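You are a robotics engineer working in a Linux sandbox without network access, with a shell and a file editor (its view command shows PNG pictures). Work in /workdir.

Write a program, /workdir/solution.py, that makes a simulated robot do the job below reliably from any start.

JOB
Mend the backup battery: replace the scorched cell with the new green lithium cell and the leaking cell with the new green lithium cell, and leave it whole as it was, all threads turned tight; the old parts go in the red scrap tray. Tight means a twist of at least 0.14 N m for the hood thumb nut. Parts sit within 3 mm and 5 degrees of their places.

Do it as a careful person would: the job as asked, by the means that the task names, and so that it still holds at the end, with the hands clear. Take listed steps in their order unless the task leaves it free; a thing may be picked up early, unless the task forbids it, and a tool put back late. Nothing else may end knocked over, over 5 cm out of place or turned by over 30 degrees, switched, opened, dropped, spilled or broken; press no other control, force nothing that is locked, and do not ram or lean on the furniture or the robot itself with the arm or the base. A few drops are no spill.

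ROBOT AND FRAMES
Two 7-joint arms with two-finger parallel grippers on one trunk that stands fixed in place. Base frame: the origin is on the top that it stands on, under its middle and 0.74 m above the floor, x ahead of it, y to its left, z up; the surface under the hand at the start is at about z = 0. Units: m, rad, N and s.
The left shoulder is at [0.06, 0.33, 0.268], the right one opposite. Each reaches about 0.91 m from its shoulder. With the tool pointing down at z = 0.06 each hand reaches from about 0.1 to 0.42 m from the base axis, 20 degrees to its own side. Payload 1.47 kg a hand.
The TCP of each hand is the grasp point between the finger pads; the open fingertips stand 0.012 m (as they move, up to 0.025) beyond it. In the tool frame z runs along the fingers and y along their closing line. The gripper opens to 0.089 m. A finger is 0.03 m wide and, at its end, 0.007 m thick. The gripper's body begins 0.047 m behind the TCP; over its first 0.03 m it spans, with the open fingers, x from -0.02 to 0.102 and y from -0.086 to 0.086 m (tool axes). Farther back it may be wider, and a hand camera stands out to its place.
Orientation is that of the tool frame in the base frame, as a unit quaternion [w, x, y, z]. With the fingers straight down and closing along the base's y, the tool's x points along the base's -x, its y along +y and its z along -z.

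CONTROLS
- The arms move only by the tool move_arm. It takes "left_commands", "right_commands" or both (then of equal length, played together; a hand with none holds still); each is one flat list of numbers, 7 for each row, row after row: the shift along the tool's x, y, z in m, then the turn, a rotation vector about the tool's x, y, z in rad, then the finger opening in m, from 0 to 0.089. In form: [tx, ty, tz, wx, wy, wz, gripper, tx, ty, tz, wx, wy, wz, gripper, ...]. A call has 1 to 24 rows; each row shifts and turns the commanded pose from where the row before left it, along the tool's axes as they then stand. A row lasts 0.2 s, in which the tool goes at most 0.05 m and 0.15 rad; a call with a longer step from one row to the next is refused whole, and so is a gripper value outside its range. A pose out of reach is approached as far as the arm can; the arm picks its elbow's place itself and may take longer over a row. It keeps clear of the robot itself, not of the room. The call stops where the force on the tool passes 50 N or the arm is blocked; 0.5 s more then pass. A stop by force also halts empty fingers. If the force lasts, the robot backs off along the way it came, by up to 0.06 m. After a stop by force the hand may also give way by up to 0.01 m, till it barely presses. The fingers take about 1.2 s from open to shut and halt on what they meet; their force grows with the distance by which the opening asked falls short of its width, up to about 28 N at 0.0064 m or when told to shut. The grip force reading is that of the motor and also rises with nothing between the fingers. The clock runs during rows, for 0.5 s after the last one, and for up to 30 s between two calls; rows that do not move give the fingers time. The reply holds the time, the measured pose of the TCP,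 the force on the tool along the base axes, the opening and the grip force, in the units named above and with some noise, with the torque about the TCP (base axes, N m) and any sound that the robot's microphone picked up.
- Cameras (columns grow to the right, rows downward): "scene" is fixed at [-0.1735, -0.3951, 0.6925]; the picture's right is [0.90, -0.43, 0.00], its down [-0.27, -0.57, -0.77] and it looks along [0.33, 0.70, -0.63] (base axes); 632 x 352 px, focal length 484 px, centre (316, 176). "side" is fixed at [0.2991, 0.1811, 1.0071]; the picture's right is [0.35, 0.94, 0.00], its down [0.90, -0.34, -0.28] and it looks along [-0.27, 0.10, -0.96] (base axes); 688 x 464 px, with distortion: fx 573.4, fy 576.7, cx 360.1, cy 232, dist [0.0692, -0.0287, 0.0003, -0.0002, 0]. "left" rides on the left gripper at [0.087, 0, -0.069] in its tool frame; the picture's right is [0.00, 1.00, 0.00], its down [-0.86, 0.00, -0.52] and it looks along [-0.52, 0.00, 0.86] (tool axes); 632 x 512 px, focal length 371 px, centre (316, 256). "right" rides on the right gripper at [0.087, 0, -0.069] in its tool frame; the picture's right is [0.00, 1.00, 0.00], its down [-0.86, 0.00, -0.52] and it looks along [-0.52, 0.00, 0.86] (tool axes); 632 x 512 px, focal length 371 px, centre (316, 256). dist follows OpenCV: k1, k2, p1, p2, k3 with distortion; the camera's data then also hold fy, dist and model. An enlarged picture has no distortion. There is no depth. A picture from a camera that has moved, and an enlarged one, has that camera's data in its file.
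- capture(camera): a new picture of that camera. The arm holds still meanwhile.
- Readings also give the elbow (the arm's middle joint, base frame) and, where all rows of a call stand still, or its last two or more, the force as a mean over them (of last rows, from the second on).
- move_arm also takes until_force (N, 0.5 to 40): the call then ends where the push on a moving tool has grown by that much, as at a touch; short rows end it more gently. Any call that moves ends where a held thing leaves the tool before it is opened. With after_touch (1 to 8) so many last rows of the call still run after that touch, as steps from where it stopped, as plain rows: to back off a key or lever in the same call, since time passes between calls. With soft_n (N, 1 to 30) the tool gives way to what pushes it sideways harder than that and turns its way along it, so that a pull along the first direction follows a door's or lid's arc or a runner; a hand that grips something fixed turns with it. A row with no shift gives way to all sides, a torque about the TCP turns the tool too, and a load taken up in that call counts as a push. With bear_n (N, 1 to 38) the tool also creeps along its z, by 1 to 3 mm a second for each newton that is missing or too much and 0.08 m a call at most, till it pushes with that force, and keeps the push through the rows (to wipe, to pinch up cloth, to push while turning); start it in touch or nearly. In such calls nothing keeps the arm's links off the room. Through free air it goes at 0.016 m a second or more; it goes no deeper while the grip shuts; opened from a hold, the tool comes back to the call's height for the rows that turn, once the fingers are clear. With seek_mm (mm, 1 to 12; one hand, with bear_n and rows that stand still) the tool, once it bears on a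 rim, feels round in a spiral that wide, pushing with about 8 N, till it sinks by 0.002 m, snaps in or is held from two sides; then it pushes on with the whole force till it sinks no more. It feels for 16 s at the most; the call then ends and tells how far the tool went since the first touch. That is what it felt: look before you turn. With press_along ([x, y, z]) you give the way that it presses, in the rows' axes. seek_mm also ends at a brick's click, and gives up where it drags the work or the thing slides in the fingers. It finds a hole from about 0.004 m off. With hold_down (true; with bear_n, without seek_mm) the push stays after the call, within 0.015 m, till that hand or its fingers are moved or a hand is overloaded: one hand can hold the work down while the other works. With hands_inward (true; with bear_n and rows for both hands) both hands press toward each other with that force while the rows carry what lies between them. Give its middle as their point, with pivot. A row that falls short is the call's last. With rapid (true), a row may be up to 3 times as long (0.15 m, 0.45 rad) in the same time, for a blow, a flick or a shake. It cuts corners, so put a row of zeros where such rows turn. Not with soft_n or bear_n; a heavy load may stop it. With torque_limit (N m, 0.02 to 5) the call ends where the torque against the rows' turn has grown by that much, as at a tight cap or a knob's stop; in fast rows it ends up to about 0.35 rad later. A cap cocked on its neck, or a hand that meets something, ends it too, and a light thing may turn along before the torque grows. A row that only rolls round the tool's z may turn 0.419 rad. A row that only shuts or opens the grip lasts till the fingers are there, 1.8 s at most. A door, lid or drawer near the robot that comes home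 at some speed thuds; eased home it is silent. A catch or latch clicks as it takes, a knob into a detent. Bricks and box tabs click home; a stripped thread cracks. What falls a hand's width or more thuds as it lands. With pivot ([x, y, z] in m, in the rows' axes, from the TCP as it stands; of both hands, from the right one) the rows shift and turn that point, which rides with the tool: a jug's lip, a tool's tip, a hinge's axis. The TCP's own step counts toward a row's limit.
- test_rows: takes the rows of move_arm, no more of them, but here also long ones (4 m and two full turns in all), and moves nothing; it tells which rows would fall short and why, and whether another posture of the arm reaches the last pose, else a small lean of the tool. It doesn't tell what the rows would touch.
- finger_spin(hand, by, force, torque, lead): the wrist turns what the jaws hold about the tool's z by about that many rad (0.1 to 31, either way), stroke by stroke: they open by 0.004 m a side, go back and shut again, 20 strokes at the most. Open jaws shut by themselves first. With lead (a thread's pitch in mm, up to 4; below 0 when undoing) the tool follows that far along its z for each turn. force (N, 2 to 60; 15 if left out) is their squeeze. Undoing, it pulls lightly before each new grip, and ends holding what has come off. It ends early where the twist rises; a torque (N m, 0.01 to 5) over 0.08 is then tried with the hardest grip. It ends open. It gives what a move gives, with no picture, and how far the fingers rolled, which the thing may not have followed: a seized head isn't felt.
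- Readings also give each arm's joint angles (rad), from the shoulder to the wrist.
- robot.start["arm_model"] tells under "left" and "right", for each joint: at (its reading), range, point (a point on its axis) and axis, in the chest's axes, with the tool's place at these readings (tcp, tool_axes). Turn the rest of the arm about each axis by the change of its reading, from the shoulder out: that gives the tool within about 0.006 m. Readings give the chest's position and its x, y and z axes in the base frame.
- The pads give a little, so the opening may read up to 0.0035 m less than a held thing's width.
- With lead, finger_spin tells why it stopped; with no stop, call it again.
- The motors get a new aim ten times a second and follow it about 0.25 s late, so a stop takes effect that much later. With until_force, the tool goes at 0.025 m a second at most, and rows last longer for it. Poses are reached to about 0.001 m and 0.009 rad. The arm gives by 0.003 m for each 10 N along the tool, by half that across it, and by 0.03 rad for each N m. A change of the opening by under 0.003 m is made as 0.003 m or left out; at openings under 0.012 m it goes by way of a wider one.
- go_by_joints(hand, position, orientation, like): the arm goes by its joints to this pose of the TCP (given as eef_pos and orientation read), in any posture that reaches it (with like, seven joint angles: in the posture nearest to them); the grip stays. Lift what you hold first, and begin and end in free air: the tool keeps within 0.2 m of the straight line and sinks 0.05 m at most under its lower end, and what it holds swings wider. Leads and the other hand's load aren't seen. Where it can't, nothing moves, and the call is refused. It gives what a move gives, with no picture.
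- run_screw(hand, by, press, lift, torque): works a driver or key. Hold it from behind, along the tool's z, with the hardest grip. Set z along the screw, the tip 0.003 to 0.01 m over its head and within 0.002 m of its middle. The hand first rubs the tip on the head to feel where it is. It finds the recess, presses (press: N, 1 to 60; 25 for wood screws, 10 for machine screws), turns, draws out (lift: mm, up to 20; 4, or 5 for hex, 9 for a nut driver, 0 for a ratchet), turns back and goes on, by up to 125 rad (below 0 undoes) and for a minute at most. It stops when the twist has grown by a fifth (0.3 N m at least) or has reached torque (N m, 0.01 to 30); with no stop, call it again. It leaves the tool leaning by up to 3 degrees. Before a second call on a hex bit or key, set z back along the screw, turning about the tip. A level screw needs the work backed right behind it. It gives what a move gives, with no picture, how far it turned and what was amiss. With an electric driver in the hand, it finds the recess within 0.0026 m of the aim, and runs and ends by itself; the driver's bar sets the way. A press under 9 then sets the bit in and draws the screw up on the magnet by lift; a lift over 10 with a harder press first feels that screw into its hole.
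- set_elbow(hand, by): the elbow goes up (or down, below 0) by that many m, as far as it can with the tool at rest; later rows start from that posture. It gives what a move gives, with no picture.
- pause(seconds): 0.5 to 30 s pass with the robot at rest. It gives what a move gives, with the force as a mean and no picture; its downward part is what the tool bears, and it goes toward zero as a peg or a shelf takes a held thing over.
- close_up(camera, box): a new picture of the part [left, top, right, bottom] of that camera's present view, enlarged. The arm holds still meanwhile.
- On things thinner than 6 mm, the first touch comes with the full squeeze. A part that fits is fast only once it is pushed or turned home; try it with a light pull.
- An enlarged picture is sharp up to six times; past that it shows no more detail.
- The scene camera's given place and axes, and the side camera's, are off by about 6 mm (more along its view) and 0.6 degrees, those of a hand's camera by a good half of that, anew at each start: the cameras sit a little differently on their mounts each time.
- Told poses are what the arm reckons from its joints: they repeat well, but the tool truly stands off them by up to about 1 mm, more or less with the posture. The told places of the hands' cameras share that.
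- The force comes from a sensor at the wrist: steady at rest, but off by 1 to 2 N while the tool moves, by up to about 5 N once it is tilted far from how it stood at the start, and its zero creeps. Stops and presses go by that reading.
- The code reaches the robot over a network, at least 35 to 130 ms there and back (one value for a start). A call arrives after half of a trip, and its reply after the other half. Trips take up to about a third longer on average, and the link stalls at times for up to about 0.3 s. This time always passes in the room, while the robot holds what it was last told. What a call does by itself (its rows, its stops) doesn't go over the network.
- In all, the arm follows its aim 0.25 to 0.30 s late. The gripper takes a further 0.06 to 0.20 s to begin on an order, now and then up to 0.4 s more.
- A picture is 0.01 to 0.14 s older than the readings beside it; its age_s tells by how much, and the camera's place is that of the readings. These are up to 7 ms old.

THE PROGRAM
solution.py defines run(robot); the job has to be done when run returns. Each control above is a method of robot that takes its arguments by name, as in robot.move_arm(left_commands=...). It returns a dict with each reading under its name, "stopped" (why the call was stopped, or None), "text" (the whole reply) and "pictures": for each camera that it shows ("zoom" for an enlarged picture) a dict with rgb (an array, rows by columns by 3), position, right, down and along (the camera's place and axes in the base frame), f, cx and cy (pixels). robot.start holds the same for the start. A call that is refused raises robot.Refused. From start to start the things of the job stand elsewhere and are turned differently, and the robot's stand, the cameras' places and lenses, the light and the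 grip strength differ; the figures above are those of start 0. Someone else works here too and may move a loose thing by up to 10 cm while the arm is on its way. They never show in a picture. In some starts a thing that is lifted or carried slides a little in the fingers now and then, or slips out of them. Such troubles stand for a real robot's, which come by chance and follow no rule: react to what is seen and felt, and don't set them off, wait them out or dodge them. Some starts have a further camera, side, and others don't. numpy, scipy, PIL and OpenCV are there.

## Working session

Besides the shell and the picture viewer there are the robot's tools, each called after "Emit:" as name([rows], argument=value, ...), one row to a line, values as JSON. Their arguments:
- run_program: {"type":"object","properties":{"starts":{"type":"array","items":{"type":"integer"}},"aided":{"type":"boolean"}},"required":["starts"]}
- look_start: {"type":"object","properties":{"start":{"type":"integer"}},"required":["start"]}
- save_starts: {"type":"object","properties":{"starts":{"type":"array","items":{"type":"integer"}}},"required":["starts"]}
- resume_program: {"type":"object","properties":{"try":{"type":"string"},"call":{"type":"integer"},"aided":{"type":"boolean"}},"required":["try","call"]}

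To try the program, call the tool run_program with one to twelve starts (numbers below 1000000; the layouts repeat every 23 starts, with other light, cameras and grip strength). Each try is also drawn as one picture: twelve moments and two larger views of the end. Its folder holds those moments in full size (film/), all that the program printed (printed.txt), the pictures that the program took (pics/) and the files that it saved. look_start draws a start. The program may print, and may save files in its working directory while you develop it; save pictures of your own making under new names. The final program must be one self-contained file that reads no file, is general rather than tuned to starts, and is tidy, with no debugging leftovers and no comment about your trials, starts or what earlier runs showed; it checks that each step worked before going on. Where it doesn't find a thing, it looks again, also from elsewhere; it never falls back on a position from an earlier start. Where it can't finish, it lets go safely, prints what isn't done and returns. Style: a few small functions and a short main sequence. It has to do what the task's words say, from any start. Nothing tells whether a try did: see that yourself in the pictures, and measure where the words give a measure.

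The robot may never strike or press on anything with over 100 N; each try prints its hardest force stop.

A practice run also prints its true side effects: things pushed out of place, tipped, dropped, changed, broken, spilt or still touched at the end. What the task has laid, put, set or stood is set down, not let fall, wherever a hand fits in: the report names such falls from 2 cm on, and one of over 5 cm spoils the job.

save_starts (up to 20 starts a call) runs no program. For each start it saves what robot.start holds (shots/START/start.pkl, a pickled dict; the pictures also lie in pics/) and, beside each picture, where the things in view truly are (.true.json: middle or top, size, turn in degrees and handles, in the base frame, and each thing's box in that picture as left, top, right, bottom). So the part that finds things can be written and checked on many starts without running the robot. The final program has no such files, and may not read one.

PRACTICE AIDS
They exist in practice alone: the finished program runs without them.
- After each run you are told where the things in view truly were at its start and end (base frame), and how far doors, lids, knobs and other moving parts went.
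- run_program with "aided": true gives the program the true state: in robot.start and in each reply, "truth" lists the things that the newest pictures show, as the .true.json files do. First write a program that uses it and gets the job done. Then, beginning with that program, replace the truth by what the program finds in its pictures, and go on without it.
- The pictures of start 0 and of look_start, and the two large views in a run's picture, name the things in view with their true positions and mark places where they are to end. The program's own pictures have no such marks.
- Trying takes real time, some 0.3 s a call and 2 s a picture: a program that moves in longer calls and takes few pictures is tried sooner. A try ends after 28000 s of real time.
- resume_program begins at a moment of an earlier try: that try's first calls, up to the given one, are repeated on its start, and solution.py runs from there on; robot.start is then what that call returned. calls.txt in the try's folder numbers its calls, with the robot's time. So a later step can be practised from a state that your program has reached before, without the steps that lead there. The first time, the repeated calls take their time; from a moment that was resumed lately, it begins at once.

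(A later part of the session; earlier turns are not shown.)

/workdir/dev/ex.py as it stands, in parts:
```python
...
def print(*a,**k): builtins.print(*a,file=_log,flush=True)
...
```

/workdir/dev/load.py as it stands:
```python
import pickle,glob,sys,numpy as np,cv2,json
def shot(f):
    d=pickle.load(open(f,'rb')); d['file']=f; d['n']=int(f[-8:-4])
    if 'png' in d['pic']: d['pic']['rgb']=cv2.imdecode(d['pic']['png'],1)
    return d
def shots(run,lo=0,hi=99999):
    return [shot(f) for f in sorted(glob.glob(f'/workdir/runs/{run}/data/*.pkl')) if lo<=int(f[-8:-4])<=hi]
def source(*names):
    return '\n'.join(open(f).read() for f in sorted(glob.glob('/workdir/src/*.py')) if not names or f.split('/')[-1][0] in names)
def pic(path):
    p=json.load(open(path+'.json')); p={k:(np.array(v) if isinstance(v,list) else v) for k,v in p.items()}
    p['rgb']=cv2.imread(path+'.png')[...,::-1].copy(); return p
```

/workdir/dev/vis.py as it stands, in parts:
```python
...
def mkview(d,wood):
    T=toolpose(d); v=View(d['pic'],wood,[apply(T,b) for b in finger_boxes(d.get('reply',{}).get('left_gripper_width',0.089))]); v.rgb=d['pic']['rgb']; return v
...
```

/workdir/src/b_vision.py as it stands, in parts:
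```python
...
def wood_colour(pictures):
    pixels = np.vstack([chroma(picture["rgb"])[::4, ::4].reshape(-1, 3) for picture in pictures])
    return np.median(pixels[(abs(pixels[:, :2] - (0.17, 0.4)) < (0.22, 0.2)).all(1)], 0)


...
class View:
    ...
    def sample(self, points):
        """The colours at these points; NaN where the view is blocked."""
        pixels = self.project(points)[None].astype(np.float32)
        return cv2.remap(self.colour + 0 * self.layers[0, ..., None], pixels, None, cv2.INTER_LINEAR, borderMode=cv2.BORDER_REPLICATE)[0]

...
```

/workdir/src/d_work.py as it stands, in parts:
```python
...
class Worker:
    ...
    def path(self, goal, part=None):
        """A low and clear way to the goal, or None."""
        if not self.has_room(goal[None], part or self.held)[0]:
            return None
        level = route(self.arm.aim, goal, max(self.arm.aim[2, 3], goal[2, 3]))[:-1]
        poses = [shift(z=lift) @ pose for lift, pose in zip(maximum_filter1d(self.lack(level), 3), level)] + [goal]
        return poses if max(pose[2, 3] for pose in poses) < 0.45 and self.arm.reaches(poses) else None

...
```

View /tmp/m.png

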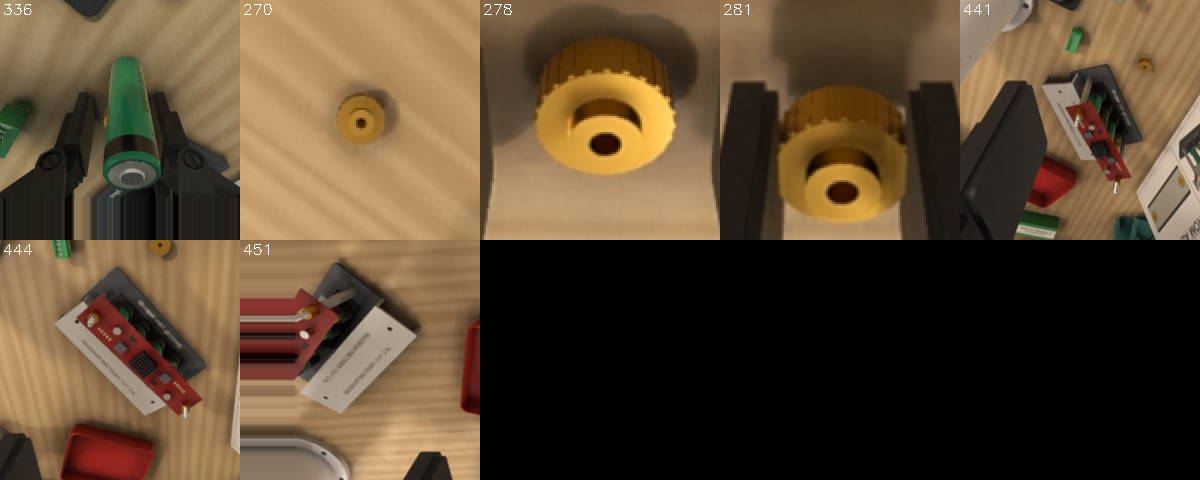

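```bash
cd /workdir/dev; cat > /tmp/c1.py <<'EOF'
import sys; sys.path.insert(0,'/workdir/dev')
from vis import *
ims=[]
for run in ['030_start17','030_start5','034_start26','034_start35','034_start36','034_start47','034_start76','032_start99','030_start19','030_start20']:
    S=shots(run,0,60)[:10]; wood=wood_colour([d['pic'] for d in S]); vs=[mkview(d,wood) for d in S]
    cl=[t for d in S for t in d['truth'] if t['name']=='blue cloth']; c=np.array(cl[0]['centre']); out=[]
    for P in (box((0.08,c[1]+0.16,0),(0.25,c[1]+0.2,0.001),0.01), box(c-(0.03,0.03,0),c+(0.03,0.03,0.001),0.005)):
        x=np.vstack([v.sample(P) for v in vs]); x=x[np.isfinite(x).all(1)]; x=x[x[:,0]<0]
        out.append(np.percentile(x,[5,50,95],axis=0).T.round(2).tolist() if len(x) else None)
    print(run[4:],*out)
EOF
python3 /tmp/c1.py
```

```text
start17 [[-0.17, -0.15, -0.13], [-0.06, -0.05, -0.04], [-0.14, 0.07, 0.14]] [[-0.6, -0.46, -0.22], [-0.46, -0.36, -0.23], [-1.4, -0.51, -0.16]]
start5 [[-0.16, -0.15, -0.13], [-0.06, -0.05, -0.05], [0.09, 0.14, 0.28]] [[-0.57, -0.43, -0.2], [-0.44, -0.36, -0.23], [-1.3, -0.42, -0.11]]
start26 [[-0.15, -0.14, -0.12], [-0.06, -0.05, -0.04], [-0.07, 0.08, 0.18]] [[-0.57, -0.44, -0.19], [-0.42, -0.36, -0.22], [-1.26, -0.54, -0.21]]
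start35 [[-0.17, -0.16, -0.14], [-0.07, -0.06, -0.05], [-0.01, 0.09, 0.22]] [[-0.58, -0.47, -0.22], [-0.43, -0.37, -0.25], [-1.29, -0.54, -0.22]]
start36 [[-0.15, -0.14, -0.13], [-0.06, -0.06, -0.05], [0.05, 0.13, 0.22]] [[-0.56, -0.45, -0.21], [-0.43, -0.36, -0.24], [-1.27, -0.5, -0.17]]
start47 [[-0.16, -0.15, -0.13], [-0.06, -0.05, -0.04], [-0.03, 0.1, 0.17]] [[-0.59, -0.44, -0.21], [-0.44, -0.36, -0.24], [-1.37, -0.45, -0.17]]
start76 [[-0.17, -0.16, -0.14], [-0.07, -0.06, -0.04], [0.01, 0.12, 0.23]] [[-0.59, -0.45, -0.21], [-0.43, -0.36, -0.24], [-1.3, -0.56, -0.24]]
start99 [[-0.17, -0.16, -0.15], [-0.07, -0.06, -0.05], [0.04, 0.13, 0.19]] [[-0.6, -0.48, -0.23], [-0.43, -0.36, -0.25], [-1.32, -0.52, -0.2]]
start19 [[-0.16, -0.15, -0.13], [-0.06, -0.05, -0.05], [-0.04, 0.1, 0.17]] [[-0.6, -0.46, -0.21], [-0.43, -0.36, -0.24], [-1.35, -0.53, -0.24]]
start20 [[-0.17, -0.16, -0.14], [-0.08, -0.06, -0.05], [-0.13, 0.06, 0.23]] [[-0.6, -0.45, -0.22], [-0.44, -0.36, -0.24], [-1.42, -0.48, -0.14]]
```

```bash
cd /workdir && wc -l src/*.py && cat src/a_motion.py src/b_vision.py
```

```text
  185 src/a_motion.py
  214 src/b_vision.py
  289 src/c_room.py
  297 src/d_work.py
  345 src/e_job.py
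 1330 total
import contextlib
import functools
import itertools

import cv2
import numpy as np
from scipy.ndimage import maximum_filter1d
from scipy.optimize import least_squares
from scipy.spatial.transform import Rotation

SHOULDER, MAST = np.array([0.06, 0.33]), np.zeros(2)
ROOMY = 0.20
WIDE, HIGH, MOST_ROLL = 0.089, 0.34, 2.65
DOWN = np.diag([-1.0, 1.0, -1.0, 1.0])
inv, norm = np.linalg.inv, np.linalg.norm


class Trouble(Exception):
    """A step did not work."""


class OutOfReach(Trouble):
    """The hand cannot get at a part."""


def shift(x=0.0, y=0.0, z=0.0):
    pose = np.eye(4)
    pose[:3, 3] = x, y, z
    return pose


def turn(x=0.0, y=0.0, z=0.0):
    pose = np.eye(4)
    pose[:3, :3] = Rotation.from_rotvec([x, y, z]).as_matrix()
    return pose


def from_step(step):
    return shift(*step[:3]) @ turn(*step[3:6])


def to_step(pose):
    return np.r_[pose[:3, 3], Rotation.from_matrix(pose[:3, :3]).as_rotvec()]


def apply(pose, points):
    return points @ pose[:3, :3].T + pose[:3, 3]


def yaw_of(pose):
    return np.arctan2(-pose[..., 0, 1], pose[..., 1, 1])


def tool_pose(position, yaw, tilt=0.0):
    """Fingers down, camera looking along yaw; a positive tilt lowers the camera's side."""
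    return shift(*position) @ turn(z=yaw) @ turn(y=-tilt) @ DOWN


def bearing(point):
    return np.arctan2(point[..., 1] - SHOULDER[1], point[..., 0] - SHOULDER[0])


def radius(point, centre=SHOULDER):
    return norm(point[..., :2] - centre, axis=-1)


def wrist(pose):
    return pose[..., :3, 3] - 0.3 * pose[..., :3, 2]


def wrist_roll(pose):
    """The hand's yaw against the arm's bearing; the wrist cannot pass through zero."""
    return (bearing(wrist(pose)) - yaw_of(pose)) % (2 * np.pi)


def awkwardness(pose):
    """How far the wrist is rolled from its middle; far more where it comes too near the arm's column."""
    too_near = radius(wrist(pose)) < 0.12 + 0.18 * norm(pose[..., :2, 2], axis=-1)
    return abs(wrist_roll(pose) - np.pi) + 10 * too_near


def spins(pose, count):
    return [pose @ turn(z=2 * np.pi * k / count) for k in range(count)]


def route(start, goal, height):
    """Poses up to that height, round the mast and the arm's column, and down to the goal."""
    ends = [wrist(start), wrist(goal)]
    leans = [turn(z=-yaw_of(pose)) @ shift(*-pose[:3, 3]) @ pose for pose in (start, goal)]
    lean = to_step(inv(leans[0]) @ leans[1])
    length = norm(ends[1][:2] - ends[0][:2])
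    count = int(max(length / 0.05, abs(wrist_roll(goal) - wrist_roll(start)) / 0.5, norm(lean) / 0.3)) + 1
    poses = []
    for t in np.linspace(0, 1, count + 1):
        point = (1 - t) * ends[0][:2] + t * ends[1][:2]
        for centre in (MAST, SHOULDER):
            least = min(ROOMY, radius(ends[0], centre) + 3 * t * length, radius(ends[1], centre) + 3 * (1 - t) * length)
            point = centre + (point - centre) * max(1, least / radius(point, centre))
        yaw = bearing(point) - (1 - t) * wrist_roll(start) - t * wrist_roll(goal)
        attitude = turn(z=yaw) @ leans[0] @ from_step(t * lean)
        poses.append(shift(*point - wrist(attitude)[:2], height) @ attitude)
    return poses + [goal]


class Arm:
    """Moves one arm to absolute poses and keeps track of its commanded pose."""

    def __init__(self, robot, side):
        self.robot, self.side, self.reply = robot, side, robot.start
        self.aim, self.opening = self.pose(), WIDE

    def read(self, name):
        return np.array(self.reply[f"{self.side}_{name}"])

    def pose(self):
        w, x, y, z = self.read("orientation")
        return from_step(np.r_[self.read("eef_pos"), Rotation.from_quat([x, y, z, w]).as_rotvec()])

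    def commands(self, steps):
        return {f"{self.side}_commands": [float(v) for step in steps for v in (*step, self.opening)]}

    def send(self, steps, trust=0.0, **limits):
        """Plays rows; returns why they stopped, or None."""
        for first in range(0, len(steps), 24):
            self.reply = self.robot.move_arm(**self.commands(steps[first:first + 24]), **limits)
            for step in steps[first:first + 24]:
                self.aim = self.aim @ from_step(step)
            miss = to_step(inv(self.aim) @ self.pose())
            if self.reply["stopped"] or norm(miss[:3]) > 0.006:
                self.aim = self.pose()
                return self.reply["stopped"] or "out of reach"
            self.aim = self.aim @ from_step(trust * miss)
        return None

    def move(self, poses, pace=0.045, trust=0.4, **limits):
        steps, here = [], self.aim
        for pose in poses:
            whole = to_step(inv(here) @ pose)
            count = int(max(norm(whole[:3]) / pace, norm(whole[3:]) / 0.14)) + 1
            back = turn(*-whole[3:] / count)[:3, :3]
            steps += [np.r_[np.linalg.matrix_power(back, k) @ whole[:3], whole[3:]] / count for k in range(count)]
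            here = pose
        return self.send(steps, trust, **limits)

    def reaches(self, poses):
        steps = [to_step(inv(a) @ b) for a, b in zip([self.aim] + poses, poses)]
        return "every row is in reach" in self.robot.test_rows(**self.commands(steps))["text"]

    def fingers(self, opening):
        self.opening = opening
        self.send([np.zeros(6)])
        return float(self.read("gripper_width"))

    def straighten(self):
        """Brings the elbow back up over the line from the shoulder to the hand."""
        if abs(np.sin(self.read("joint angles")[2])) > 0.5:
            self.reply = self.robot.set_elbow(hand=self.side, by=0.3)

    def take_posture(self, pose, joints):
        """Goes to the pose in the posture nearest to these angles; needs free air round the hand."""
        x, y, z, w = Rotation.from_matrix(pose[:3, :3]).as_quat().tolist()
        self.reply = self.robot.go_by_joints(hand=self.side, position=pose[:3, 3].tolist(), orientation=[w, x, y, z],
                                             like=list(map(float, joints)))
        self.aim = self.pose()

    def unfold(self):
        """Goes up, and turns a wound-up wrist or a twisted shoulder back."""
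        self.move([shift(z=max(0, HIGH - self.aim[2, 3])) @ self.aim])
        joints, rest = self.read("joint angles"), tool_pose((0.25, 0.45, 0.38), np.pi)
        if abs(joints[6]) > 2.2:
            self.move([self.aim @ turn(z=0.4 * joints[6])])
        if abs(joints[0]) > 2 or abs(joints[2]) > 1.2 or abs(joints[4]) > 2 or joints[5] < 0:
            self.move(route(self.aim, rest, 0.38))
            self.take_posture(rest, [-0.56, -0.8, 0, 2.3, 0, 1.6, -0.56])

    def swing_aside(self):
        """Leans the elbow to the side on which the folded arm can pass its own column."""
        joints = self.read("joint angles")
        if joints[2] > -0.1:
            self.take_posture(self.aim, joints + (joints[2] + 0.3) * np.array([0.7, 0, -1, 0, -1, 0, 0.7]))

    def felt(self):
        """Mean force and torque at rest."""
        self.send([np.zeros(6)] * 2)
        return np.r_[self.read("contact_force"), self.read("ft_torque")]


# Colour classes: least and greatest log(red/green), log(green/blue) and log brightness.
COLOURS = {
    "wood": ((0.11, 0.245, -2.0), (0.23, 0.415, 2.0)),
    "grey": ((-0.08, -0.04, -0.45), (0.10, 0.20, 2.0)),
    "dark": ((-0.20, -0.15, -5.0), (0.20, 0.22, -0.4)),
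    "black": ((-0.3, -0.3, -5.0), (0.5, 0.7, -0.35)),
    "green": ((-2.0, 0.18, -3.0), (-0.12, 1.0, 2.0)),
    "red": ((0.45, -0.25, -3.0), (2.5, 0.35, 2.0)),
    "brass": ((0.05, 0.55, -3.0), (0.75, 2.0, 2.0)),
    "not wood": ((0.07, 0.19, -5.0), (0.28, 0.48, 2.0)),
}
WOOD = np.array([0.17, 0.33, 0.0], np.float32)
BINS, UP = 8, (0, 0, 1)
rng = np.random.default_rng(0)


def marks_at(points, tangents, normals, colour=None, bulge=0.0):
    """Rows of place, direction, facing, outline offset and picture layer (-1 for an edge)."""
    layer = BINS + list(COLOURS).index(colour) if colour else -1
    return np.hstack([*np.broadcast_arrays(points, tangents, normals), np.full((len(points), 2), (bulge, layer))])


def circle(size, z=0.0, colour=None, wall=False, count=24):
    angles = np.arange(count) * 2 * np.pi / count
    out = np.c_[np.cos(angles), np.sin(angles), 0 * angles]
    return marks_at(out * size + (0, 0, z), np.cross(UP, out), out if wall else UP, colour)


def line(a, b, colour=None, bulge=0.0, count=12):
    return marks_at(np.linspace(a, b, count + 2)[1:-1], np.subtract(b, a), UP, colour, bulge)


def rectangle(length, width, z=0.0, colour=None):
    corners = np.array([(1, 1, 2), (1, -1, 2), (-1, -1, 2), (-1, 1, 2)]) * (length, width, z) / 2
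    return np.vstack([line(a, b, colour, count=int(6 + 70 * norm(a - b))) for a, b in zip(corners, np.roll(corners, 1, 0))])


def walls(size, top, bottom, colour=None):
    return np.vstack([line((0, 0, top), (0, 0, bottom), colour, bulge, 8) for bulge in (size, -size)])


def bands(size, heights, colour=None, count=12):
    return np.vstack([circle(size, z, colour, True, count) for z in heights])


def moved(marks, *offset):
    return marks + np.r_[offset, np.zeros(8)]


def beneath(*marks):
    return np.vstack(marks) * np.where(np.arange(11) == 8, -1, 1)


def pair(marks, spacing):
    return np.vstack([moved(marks, x, 0, 0) for x in (-spacing, spacing)])


def box(low, high, step=0.006):
    """Points on the faces of a box."""
    axes = [np.linspace(a, b, int(abs(b - a) / step) + 2) for a, b in zip(low, high)]
    points = np.stack(np.meshgrid(*axes), -1).reshape(-1, 3)
    return points[(np.isclose(points, low) | np.isclose(points, high)).any(1)]


def finger_reach(opening):
    return np.interp(opening, [0.02, 0.04, 0.055, 0.07, WIDE], [0.0253, 0.0243, 0.0221, 0.0189, 0.0125])


def finger_boxes(opening):
    tip = finger_reach(opening)
    return [box((-0.015, side * (opening / 2 + inner), tip - back), (0.015, side * (opening / 2 + outer), tip - front))
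            for side in (-1, 1)
            for inner, outer, front, back in ((0, 0.007, 0, 0.022), (0, 0.013, 0.022, 0.06), (0.005, 0.042, 0.045, 0.075))]


@functools.cache
def hand_points(opening):
    """Points on the fingers, their knuckles, the gripper's body, the camera and the wrist."""
    knuckles = 0.052 + 0.38 * opening
    return np.vstack([*finger_boxes(opening), box((-0.02, -knuckles, -0.077), (0.02, knuckles, -0.04)),
                      box((-0.02, -0.055, -0.077), (0.04, 0.055, -0.047)), box((0.04, -0.023, -0.105), (0.118, 0.023, -0.052)),
                      box((-0.06, -0.048, -0.33), (0.048, 0.048, -0.077), 0.015)])


def chroma(rgb):
    light = np.log(cv2.GaussianBlur(rgb.astype(np.float32), (0, 0), 1.0) + 6)
    return cv2.transform(light, np.array([(1, -1, 0), (0, 1, -1), (0, 1, 0)], np.float32))


def wood_colour(pictures):
    pixels = np.vstack([chroma(picture["rgb"])[::4, ::4].reshape(-1, 3) for picture in pictures])
    return np.median(pixels[(abs(pixels[:, :2] - (0.17, 0.4)) < (0.22, 0.2)).all(1)], 0)


def edge_layers(rgb):
    """How clearly an edge of each direction runs through each pixel, from 0 to 1."""
    smooth = cv2.GaussianBlur(rgb.astype(np.float32), (0, 0), 0.9)
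    gx, gy = (cv2.Sobel(smooth, -1, *order) / 8 for order in ((1, 0), (0, 1)))
    xx, xy, yy = (cv2.transform(a * b, np.ones((1, 3))) for a, b in ((gx, gx), (gx, gy), (gy, gy)))
    nearby = cv2.blur(cv2.dilate(xx + yy, np.ones((5, 5))), (5, 5)) + (1.5 + 0.025 * smooth[..., 1]) ** 2
    angles = np.arange(BINS, dtype=np.float32) * np.float32(2 * np.pi / BINS)
    layers = [np.maximum((xx - yy) * np.cos(a) + 2 * xy * np.sin(a), 0) / nearby for a in angles]
    return [0.8 * layer + 0.6 * cv2.GaussianBlur(layer, (0, 0), 3) for layer in layers]


class View:
    """A picture of the hand's camera, as layers of edges and colours."""
    mount, calibrated = np.eye(4), False

    def __init__(self, picture, wood, hidden=()):
        self.told = shift(*picture["position"])
        self.told[:3, :3] = np.c_[picture["right"], picture["down"], picture["along"]]
        self.focal, self.centre = picture["f"], np.array([picture["cx"], picture["cy"]]) - 0.5
        self.colour = colour = chroma(picture["rgb"]) - wood + WOOD
        masks = {name: cv2.inRange(colour, *limits) / np.float32(255) for name, limits in COLOURS.items()}
        masks["brass"][picture["rgb"][..., 0] > 250] = 1
        masks = [cv2.blur(1 - mask if name.startswith("not") else mask, (3, 3)) for name, mask in masks.items()]
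        self.layers = np.array(edge_layers(picture["rgb"]) + masks)
        blind = np.pad(np.zeros(np.subtract(colour.shape[:2], 4), np.uint8), 2, constant_values=1)
        for points in hidden:
            cv2.fillConvexPoly(blind, cv2.convexHull(self.project(points).astype(np.int32)), 1)
        self.layers[:, cv2.dilate(blind, np.ones((5, 5))) > 0] = np.nan

    def layer(self, colour):
        return self.layers[BINS + list(COLOURS).index(colour)]

    def pixels(self, seen):
        return seen[..., :2] / np.maximum(seen[..., 2:], 0.005) * self.focal + self.centre

    def project(self, points):
        return self.pixels(apply(inv(self.told @ View.mount), points))

    def sample(self, points):
        """The colours at these points; NaN where the view is blocked."""
        pixels = self.project(points)[None].astype(np.float32)
        return cv2.remap(self.colour + 0 * self.layers[0, ..., None], pixels, None, cv2.INTER_LINEAR, borderMode=cv2.BORDER_REPLICATE)[0]

    def match(self, marks, poses):
        """How well each mark shows at each pose, and how much it counts there."""
        seen = (inv(self.told @ View.mount) @ poses).astype(np.float32)
        marks = marks.astype(np.float32)
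        point, tangent, normal = (marks[:, i:i + 3] @ seen[:, :3, :3].swapaxes(1, 2) for i in (0, 3, 6))
        point += seen[:, None, :3, 3]
        across = np.cross(point, tangent)
        pixel = self.pixels(point + marks[:, 9:10] * across / norm(across, axis=2, keepdims=True)).astype(np.float32)
        direction = np.round(np.arctan2(across[..., 1], across[..., 0]) * (BINS / np.pi)) % BINS
        height, width = self.layers.shape[1:]
        rows = pixel[..., 1].clip(0, height - 1) + height * np.where(marks[:, 10] < 0, direction, marks[:, 10])
        value = cv2.remap(self.layers.reshape(-1, width), pixel[..., 0].clip(0, width - 1), rows, cv2.INTER_LINEAR)
        facing = (-3 * (normal * point).sum(2) / norm(point, axis=2)).clip(0, 1)
        return np.nan_to_num(value), np.where(marks[:, 9] != 0, 1, facing) * np.isfinite(value)


def score(marks, views, poses):
    """Geometric mean of how well the edges and each of the colours show, for each pose."""
    layers = np.unique(marks[:, 10])
    groups = np.float32(marks[:, 10:] == layers)
    shown, counted = 0, 0.04 * len(views) * groups.sum(0)
    for view in views:
        value, weight = view.match(marks, poses)
        shown, counted = shown + (value * weight) @ groups, counted + weight @ groups
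    shares = np.where(layers < 0, 1, groups.sum(0) / max(1, (marks[:, 10] >= 0).sum()))
    return np.exp(np.log(0.03 + shown / counted) @ shares / shares.sum())


def best_of(marks, views, poses, count):
    scores = np.concatenate([score(marks, views, poses[i:i + 2000]) for i in range(0, len(poses), 2000)])
    return np.argsort(-scores)[:count]


def fit(marks, views, guess, spread, tries=600):
    """The best pose within the spread (shifts and turns in the guess's axes) and its score."""
    def poses(steps):
        result = np.tile(np.eye(4), (len(steps), 1, 1))
        result[:, :3, 3], result[:, :3, :3] = steps[:, :3], Rotation.from_rotvec(steps[:, 3:]).as_matrix()
        return guess @ result

    spread = np.array(spread)
    steps = rng.uniform(-1, 1, (tries, 6)) * rng.uniform(0, 1, (tries, 1)) ** 0.5 * spread
    steps[0] = 0
    steps = steps[best_of(marks, views, poses(steps), 40)]
    scores = score(marks, views, poses(steps))
    for _ in range(150):
        a, b, leader = steps[rng.permutation(40)], steps[rng.permutation(40)], np.argsort(-scores)[rng.integers(8, size=40)]
        trial = (steps + rng.uniform(0.3, 1, (40, 1)) * (steps[leader] - steps) + 0.6 * (a - b)).clip(-spread, spread)
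        fresh = score(marks, views, poses(trial))
        steps[fresh > scores], scores = trial[fresh > scores], np.maximum(fresh, scores)
        if np.ptp(scores) < 0.001:
            break
    return poses(steps)[scores.argmax()], scores.max()


def calibrate(views, nuts):
    """Finds how the camera sits on its mount, from two nuts seen in many views."""
    values = np.r_[np.zeros(6), np.ravel(nuts)]
    for reach in (0.014, 0.004):
        View.mount, sights = from_step(values), []
        for view, i in itertools.product(views, (6, 9)):
            pose, quality = fit(NUT, [view], shift(*values[i:i + 3]), [reach] * 3 + [0] * 3, 2500)
            if quality > 0.55:
                sights.append((view, i, view.project(pose[:3, 3])))

        def misses(trial):
            View.mount = from_step(trial)
            pixels = [view.project(trial[i:i + 3]) - pixel for view, i, pixel in sights]
            return np.r_[np.ravel(pixels) / 0.4, trial[:6] / 0.006, (trial[8::3] - NUT_TOP) / 0.0006]

        values = least_squares(misses, values, x_scale=0.001, loss="soft_l1").x
    if len(sights) < 8 or np.percentile(abs(misses(values)), 80) > 2.5:
        raise Trouble("the views of the battery do not agree")
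    View.calibrated = True
    note("calibrated", len(sights), values[:6] * 1000, np.percentile(abs(misses(values)), [50, 80, 100]), norm(values[6:8] - values[9:11]))
```

```bash
cd /workdir && cat src/c_room.py
```

```text
# The parts, each in its own frame: origin in the middle of its top, x along its length.
STUD, NUT_TOP, SOCKETS, PITCH, THREAD = 0.074, 0.107, (-0.045, -0.015, 0.015, 0.045), 0.0008, 0.005
NUT = np.vstack([circle(0.0109, count=32), circle(0.0024, count=32), circle(0.007, colour="brass", count=12),
                 bands(0.0109, [0, -0.009], count=24), bands(0.0105, [-0.0045], "brass"), walls(0.0109, 0, -0.009),
                 beneath(circle(0.0109, -0.009, count=32), circle(0.0058, -0.013, count=12), circle(0.0024, -0.013, count=32),
                         circle(0.0085, -0.009, "brass", count=12))])
HOOD = np.vstack([rectangle(0.176, 0.052), pair(circle(0.003, count=10), STUD), rectangle(0.168, 0.044, colour="grey"),
                  beneath(rectangle(0.176, 0.052, -0.023), pair(circle(0.003, -0.002, count=10), STUD),
                          rectangle(0.14, 0.02, -0.002, "grey"))])
BOARD = np.vstack([rectangle(0.168, 0.038), pair(circle(0.005, 0.0144, count=16), STUD),
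                   rectangle(0.16, 0.032, colour="red"), circle(0.006, 0.012, "dark", count=8),
                   beneath(rectangle(0.168, 0.038, -0.0016), rectangle(0.16, 0.032, -0.0016, "red"),
                           *(pair(circle(0.004, -0.002, count=12), x) for x in SOCKETS[2:]))])
CELL_TOP = np.vstack([circle(0.0072, -0.0006), circle(0.0036, count=12)])
CELL = np.vstack([CELL_TOP, walls(0.0092, -0.001, -0.065), bands(0.0092, [-0.0008, -0.065])])
PLUS_END = np.vstack([bands(0.0092, [-0.003, -0.0085]), bands(0.0092, [-0.0018], "green"), bands(0.0092, [-0.0058], "black")])
NEW_CELL = np.vstack([CELL, PLUS_END, bands(0.0092, [-0.012, -0.028, -0.044, -0.061], "green")])
OLD_CELL = np.vstack([CELL, circle(0.0082, -0.0008, "green", count=12),
                      bands(0.0092, [-0.005, -0.02, -0.04, -0.06], "not wood")])
BASE = np.vstack([rectangle(0.176, 0.064, 0.008), rectangle(0.168, 0.058, 0.008, "dark")])
STUDS = pair(np.vstack([walls(0.0025, NUT_TOP, 0.095), circle(0.0023, NUT_TOP, count=10)]), STUD)
TRAY = np.vstack([rectangle(0.11, 0.13), rectangle(0.09, 0.11, -0.01, "red")])
HOLDER = np.vstack([rectangle(0.1, 0.06, -0.014), pair(circle(0.0125, count=16), 0.024), rectangle(0.09, 0.03, -0.014, "dark")])


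def block(length, width, bottom, top=0.0):
    return box((-length / 2, -width / 2, bottom), (length / 2, width / 2, top), 0.004)


# kind: marks, body, height of the grip, width between the fingers, depth to which it is threaded on or in
KINDS = {
    "nut": (NUT, [block(0.02, 0.02, -0.013)], 0.0005, 0.022, 0.008),
    "hood": (HOOD, [block(0.176, 0.052, -0.023)], -0.009, 0.052, 0.016),
    "board": (BOARD, [block(0.168, 0.038, -0.003), block(0.16, 0.02, 0, 0.015)], 0.0135, 0.022, 0.031),
    "new cell": (NEW_CELL, [block(0.016, 0.016, -0.065)], -0.011, 0.0184, 0.017),
    "old cell": (OLD_CELL, [block(0.016, 0.016, -0.065)], -0.011, 0.0184, 0.017),
    "battery": (BASE, [block(0.176, 0.064, 0, 0.008), block(0.12, 0.028, 0, 0.027), STUDS[:, :3]], 0.085, 0.052, 0),
    "tray": (TRAY, [block(0.11, 0.13, -0.026, -0.022), TRAY[TRAY[:, 10] < 0, :3]], 0, 0, 0),
    "holder": (HOLDER, [block(0.1, 0.06, -0.02, -0.014), block(0.072, 0.024, -0.02)], 0, 0, 0),
}


class Part:
    """A thing of the job. Its seat is its pose in the battery, if it has one."""

    def __init__(self, kind, seat=None):
        self.kind, self.seat, self.mounted, self.lost = kind, seat, seat is not None, False
        self.pose = self.last = None
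        self.marks, body, self.hold, self.width, self.entry = KINDS[kind]
        self.body = np.vstack(body)
        self.low, self.high = self.body.min(0), self.body.max(0)
        self.shape = kind.split()[-1]
        self.round, self.cell = self.shape in ("nut", "cell"), self.shape == "cell"
        self.centre, self.upright = (self.low + self.high) / 2, shift(z=-self.low[2])
        self.flipped = shift(z=self.high[2]) @ turn(y=np.pi)
        self.lying = shift(-self.centre[2], 0, self.width / 2) @ turn(y=np.pi / 2)
        self.rests = [self.upright] + {"cell": [shift(z=0.071), self.lying, self.lying], "nut": [self.lying, self.flipped],
                                       "hood": [self.flipped], "board": [self.flipped]}.get(self.shape, [])

    def lose(self):
        self.pose, self.last, self.lost = None, self.pose, True

    def middle(self, pose):
        return apply(pose, self.centre)

    def span(self, grip):
        """The width between the fingers in this grip: a part may also be held by its ends, or from its underside."""
        size = self.high - self.low
        return size[2] if abs(grip[1, 2]) > 0.7 else size[1] if grip[2, 2] > 0 and not self.round else self.width

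    def tool_at(self, pose, grip):
        """The tool's pose with the part held there, raised a little if the hand would touch the bench."""
        tool = pose @ inv(grip)
        lowest = (tool[..., 2, :3] @ hand_points(self.span(grip)).T).min(-1) + tool[..., 2, 3]
        tool[..., 2, 3] += np.clip(0.002 - lowest, 0, 0.017)
        return tool

    def covers(self, point, margin=0.0):
        inside = apply(inv(self.pose), point)
        return (inside > self.low - margin).all() and (inside < self.high + margin).all()

    def spread(self, pose, sideways, upward, turning):
        """The search range in the part's own axes, for a part that rests on something level."""
        level = abs(pose[2, :3])
        return np.r_[sideways + level * (upward - sideways), level * turning * (not self.round or level[2] < 0.5)]

    def tumbled(self, views, pose):
        """A part that fell may lie at a slant or the other way up; takes such a pose where it fits clearly better."""
        def refit(guess, spread):
            found, quality = fit(marks, views, guess, spread, 2000)
            note("   tumbled?", quality, found[:3, 2], apply(found, marks[:, :3])[:, 2].min() * 1000)
            return found, quality + 20 * min(0, apply(found, marks[:, :3])[:, 2].min() + 0.001)

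        marks, slant = moved(self.marks, *-self.centre), 1.6 if self.shape == "nut" else 0.5
        pose, best = pose @ shift(*self.centre), -1
        for flip in (0,) if self.cell else (0, np.pi):
            level = refit(pose @ turn(x=flip), self.spread(pose, 0.006, 0.014, 0.1))
            for (other, quality), gain in ((level, 0), (refit(level[0], (0.006, 0.006, 0.006, slant, slant, 0.1)), 0.04)):
                if quality > best + gain:
                    pose, best = other, quality
        return pose @ shift(*-self.centre), best


def grow(image, size):
    return cv2.dilate(image, cv2.getStructuringElement(cv2.MORPH_ELLIPSE, (2 * round(size) + 1,) * 2))


class Room:
    """Heights over the bench: space is free wherever a camera has seen bare wood through it."""
    CORNER, STEP, SHAPE, TALL = np.array([-0.1, -0.5]), 0.004, (190, 310), 0.3
    GRID = np.stack(np.indices(SHAPE), -1) * STEP + CORNER

    def __init__(self, views):
        self.heights = np.full(self.SHAPE, self.TALL, np.float32)
        for view in views:
            wood = cv2.morphologyEx(np.uint8(view.layer("wood") > 0.5), cv2.MORPH_OPEN, np.ones((5, 5)))
            for z in np.arange(0, min(self.TALL, view.told[2, 3] - 0.05), 0.008):
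                pixels = view.project(np.dstack([self.GRID, np.full(self.SHAPE, z)])).astype(np.float32)
                self.heights[(cv2.remap(wood, pixels, None, cv2.INTER_NEAREST) > 0) & (self.heights > z)] = z
        self.heights = cv2.morphologyEx(self.heights, cv2.MORPH_CLOSE, np.ones((3, 3)))
        column = radius(self.GRID) < 0.085
        self.heights[column] = np.minimum(self.heights[column], 0.012)
        self.heights[-4:] = self.heights[radius(self.GRID, MAST) < 0.03] = 1.0

    def cells(self, points):
        index = np.round((points[..., :2] - self.CORNER) / self.STEP).astype(int).clip(0, np.subtract(self.SHAPE, 1))
        return index[..., 0], index[..., 1]

    def stamp(self, points, heights):
        np.maximum.at(heights, self.cells(points), points[:, 2])
        return heights

    def footprint(self, points, margin):
        return grow(self.stamp(points + (0, 0, 1), 0 * self.heights), margin / self.STEP) > 0

    def agreement(self, points, known, least):
        """Near 1 where these points fill a bump of the map that has bare wood or known parts round it."""
        around = self.footprint(points, 0.012) & ~self.footprint(points, 0.004)
        bare = (self.heights == 0) | self.footprint(known, 0.008)
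        return (grow(self.heights, 2)[self.cells(points)] > 0).mean() * (least + (1 - least) * bare[around].mean())

    def search(self, part, marks, views, allowed):
        """Likely poses of a part that rests anywhere on the bench, or on something if it was lost; best first."""
        places = self.GRID[(self.heights > 0) & (self.heights < 0.2) & (radius(self.GRID) < 0.62)]
        poses = np.tile(np.eye(4), (100000 if part.lost else 50000, 1, 1))
        poses[:, :3, :3] = Rotation.from_rotvec(np.outer(rng.uniform(0, 2 * np.pi, len(poses)), UP)).as_matrix()
        poses[:, :2, 3] = rng.choice(places, len(poses)) + rng.uniform(-0.002, 0.002, (len(poses), 2))
        poses[50000:, 2, 3] = rng.uniform(0, self.heights[self.cells(poses[50000:, :3, 3])])
        poses = poses @ rng.choice(part.rests, len(poses))
        colours = marks[marks[:, 10] >= 0]
        poses = poses[best_of(colours[::len(colours) // 24], views, poses, 4000)]
        seeds = []
        for pose in poses[best_of(marks, views, poses, 1000)]:
            if len(seeds) < 10 and allowed(pose) and all(norm(pose[:3, 3] - seed[:3, 3]) > 0.015 for seed in seeds):
                seeds.append(pose)
        return seeds


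class Bench:
    """What is known of the things on the bench."""

    def __init__(self):
        self.battery, self.tray, self.holder = Part("battery"), Part("tray"), Part("holder")
        self.nuts = [Part("nut", shift(x, 0, NUT_TOP)) for x in (-STUD, STUD)]
        self.hood, self.board = Part("hood", shift(z=0.094)), Part("board", shift(z=0.0766))
        self.cells = [Part("old cell", shift(x, 0, 0.075)) for x in SOCKETS]
        self.spares = [Part("new cell"), Part("new cell")]
        self.parts = [self.battery, self.tray, self.holder, self.hood, self.board, *self.nuts, *self.spares, *self.cells]
        self.room = self.home = None

    def others(self, part):
        """The parts of known place, without this one and what is mounted on it."""
        return [other for other in self.parts
                if other.pose is not None and other is not part and not (other.mounted and part is self.battery)]

    def bodies(self, without):
        return np.vstack([np.zeros((1, 3)), *(apply(part.pose, part.body) for part in self.others(without))])

    def heights(self, without, margin=0.0):
        return grow(self.room.stamp(self.bodies(without), self.room.heights.copy()), margin / Room.STEP)

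    def marks(self, part):
        if part is not self.battery:
            return part.marks
        nuts = [nut for nut in self.nuts if nut.mounted]
        covers = [cover for cover in (self.hood, self.board) if cover.mounted][:1]
        cells = [cell for cell in self.cells + self.spares if cell.mounted and not covers]
        return np.vstack([BASE, *[STUDS] * (2 - len(nuts)), *(moved(top.marks, *top.seat[:3, 3]) for top in nuts + covers),
                          *(moved(CELL_TOP, *cell.seat[:3, 3]) for cell in cells)])

    def update(self, part, pose):
        part.pose = pose
        for other in self.parts:
            if other.mounted and part is self.battery:
                other.pose = pose @ other.seat

    def overlap(self, points, poses, margin, without):
        """How far the points would have to rise to be clear, at each of these poses."""
        heights = self.heights(without, margin)
        return np.array([(heights[self.room.cells(there)] - there[:, 2]).max() for there in (apply(pose, points) for pose in poses)])

    def free_poses(self, part, rest, grip):
        """Poses of a held part on the bare bench, the near, roomy and handy ones first."""
        if not -0.35 > (rest @ inv(grip))[2, 2] or abs((rest @ inv(grip))[2, 1]) > 0.1:
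            return []
        bare = self.heights(part) == 0
        for lying in (other for other in self.others(part) if other.pose[2, 2] < 0.7):
            bare &= ~self.room.footprint(apply(lying.pose, lying.body), 0.03)
        clear = cv2.distanceTransform(np.uint8(bare), cv2.DIST_L2, 3) * Room.STEP
        spots = Room.GRID[::3, ::3][(clear[::3, ::3] > 0.03) & (abs(radius(Room.GRID[::3, ::3]) - 0.33) < 0.13)]
        poses = np.array([shift(*spot) @ frame @ rest for frame in spins(turn(z=yaw_of(part.pose)), 16) for spot in spots])
        outline = box(part.low, part.high, 0.02) @ poses[:, :3, :3].swapaxes(1, 2) + poses[:, None, :3, 3]
        room = clear[self.room.cells(outline)].min(1)
        roll = awkwardness(poses @ inv(grip))
        cost = (norm(poses[:, :2, 3] - part.pose[:2, 3], axis=1) - 5 * np.minimum(room, 0.04) + 0.03 * roll
                + 2 * np.maximum(abs(radius(poses[:, :3, 3]) - 0.31) - 0.07, 0))
        return [poses[i] for i in np.argsort(cost) if room[i] > 0.012 and roll[i] < MOST_ROLL]

    def confirm(self, part, views, least, reach=0.008):
        """Refines a part's pose; tells whether it is still about where it was."""
        pose, quality = fit(self.marks(part), views, part.pose, part.spread(part.pose, reach, 0.002 if len(views) > 1 else 0.0005, 12 * reach))
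        if len(views) > 1 and part.lost and part.entry and not part.mounted:
            pose, quality = part.tumbled(views, pose)
        if part.kind == "new cell" and pose[2, 2] < 0.5 and len(views) > 1:
            other = pose @ shift(z=-0.0325) @ turn(x=np.pi) @ shift(z=0.0325)
            other = fit(part.marks, views, other, part.spread(other, 0.012, 0.002, 0.1))[0]
            here, there = score(PLUS_END, views, np.array([pose, other]))
            note("polarity", here, there)
            pose = other if there > max(here, 0.3) else pose
        note("confirm", part.kind, quality, (pose - part.pose)[:3, 3] * 1000, pose[:3, 3], np.degrees(yaw_of(pose)))
        if quality > least:
            self.update(part, pose)
        return quality > least

    def find(self, part, views):
        """Searches the whole bench for a part."""
        def allowed(pose):
            return not any(other.covers(part.middle(pose), 0.003 + 0.004 * part.lost) for other in self.others(part)
                           if other.round or not (other is self.holder or (part.lost and part.entry)))

        marks, reach, known = self.marks(part), 0.01 if part.round else 0.016, self.bodies(part)
        fits = [fit(marks, views, seed, part.spread(seed, reach, 0.003, 0.3), 300)
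                for seed in self.room.search(part, marks, views, allowed)]
        fits = [(pose, quality * self.room.agreement(apply(pose, part.body), known, 0.1 + 0.3 * part.lost) * allowed(pose))
                for pose, quality in fits]
        pose, quality = max(fits, key=lambda found: found[1], default=(None, 0))
        note("find", part.kind, quality, *["(%.0f %.0f %.0f up%.1f: %.2f)" % (*p[:3, 3] * 1000, p[2, 2], q) for p, q in fits])
        if quality > 0.28:
            reverse = part.last is not None and pose[:3, 0] @ part.last[:3, 0] < 0
            self.update(part, pose @ turn(z=np.pi * reverse))
            self.confirm(part, views, 0.28)

    def check(self, part, views):
        """Refines the pose of a part from close views; it has to be where it is expected."""
        if not views or (part.mounted and not self.confirm(self.battery, views, 0.25)):
            raise Trouble("the battery is not where it was")
        if not self.confirm(part, views, 0.25 if part is self.battery else 0.33):
            part.mounted = False
            raise Trouble(f"the {part.kind} is not where it should be")

    def seated(self, part):
        return part.mounted and norm((part.pose - self.battery.pose @ part.seat)[:3, 3]) < 0.003

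    def check_seat(self, part, views):
        """Looks whether a part that seems loose sits on the battery after all."""
        seat = self.battery.pose @ part.seat
        pose, quality = fit(part.marks, views, seat, part.spread(seat, 0.006, 0.006, 0.05))
        note("in seat?", part.kind, quality, (pose - seat)[:3, 3] * 1000)
        if quality > 0.4:
            part.pose, part.mounted = pose, True

    def take_stock(self, views, parts):
        """Maps the bench anew and finds those of the parts that are loose."""
        self.room = Room(views)
        for part in parts:
            if part.seat is not None and not part.mounted and self.battery.pose is not None:
                self.check_seat(part, views)
        loose = [part for part in parts if not part.mounted]
        for part in loose:
            if part.pose is not None and not self.confirm(part, views, 0.33):
                part.lose()
        for part in loose:
            if part.pose is None:
                self.find(part, views)
            if self.battery.pose is None:
                raise Trouble("the battery is not to be seen")
        self.room.heights[self.room.footprint(self.bodies(None), 0.012)] = 0
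```

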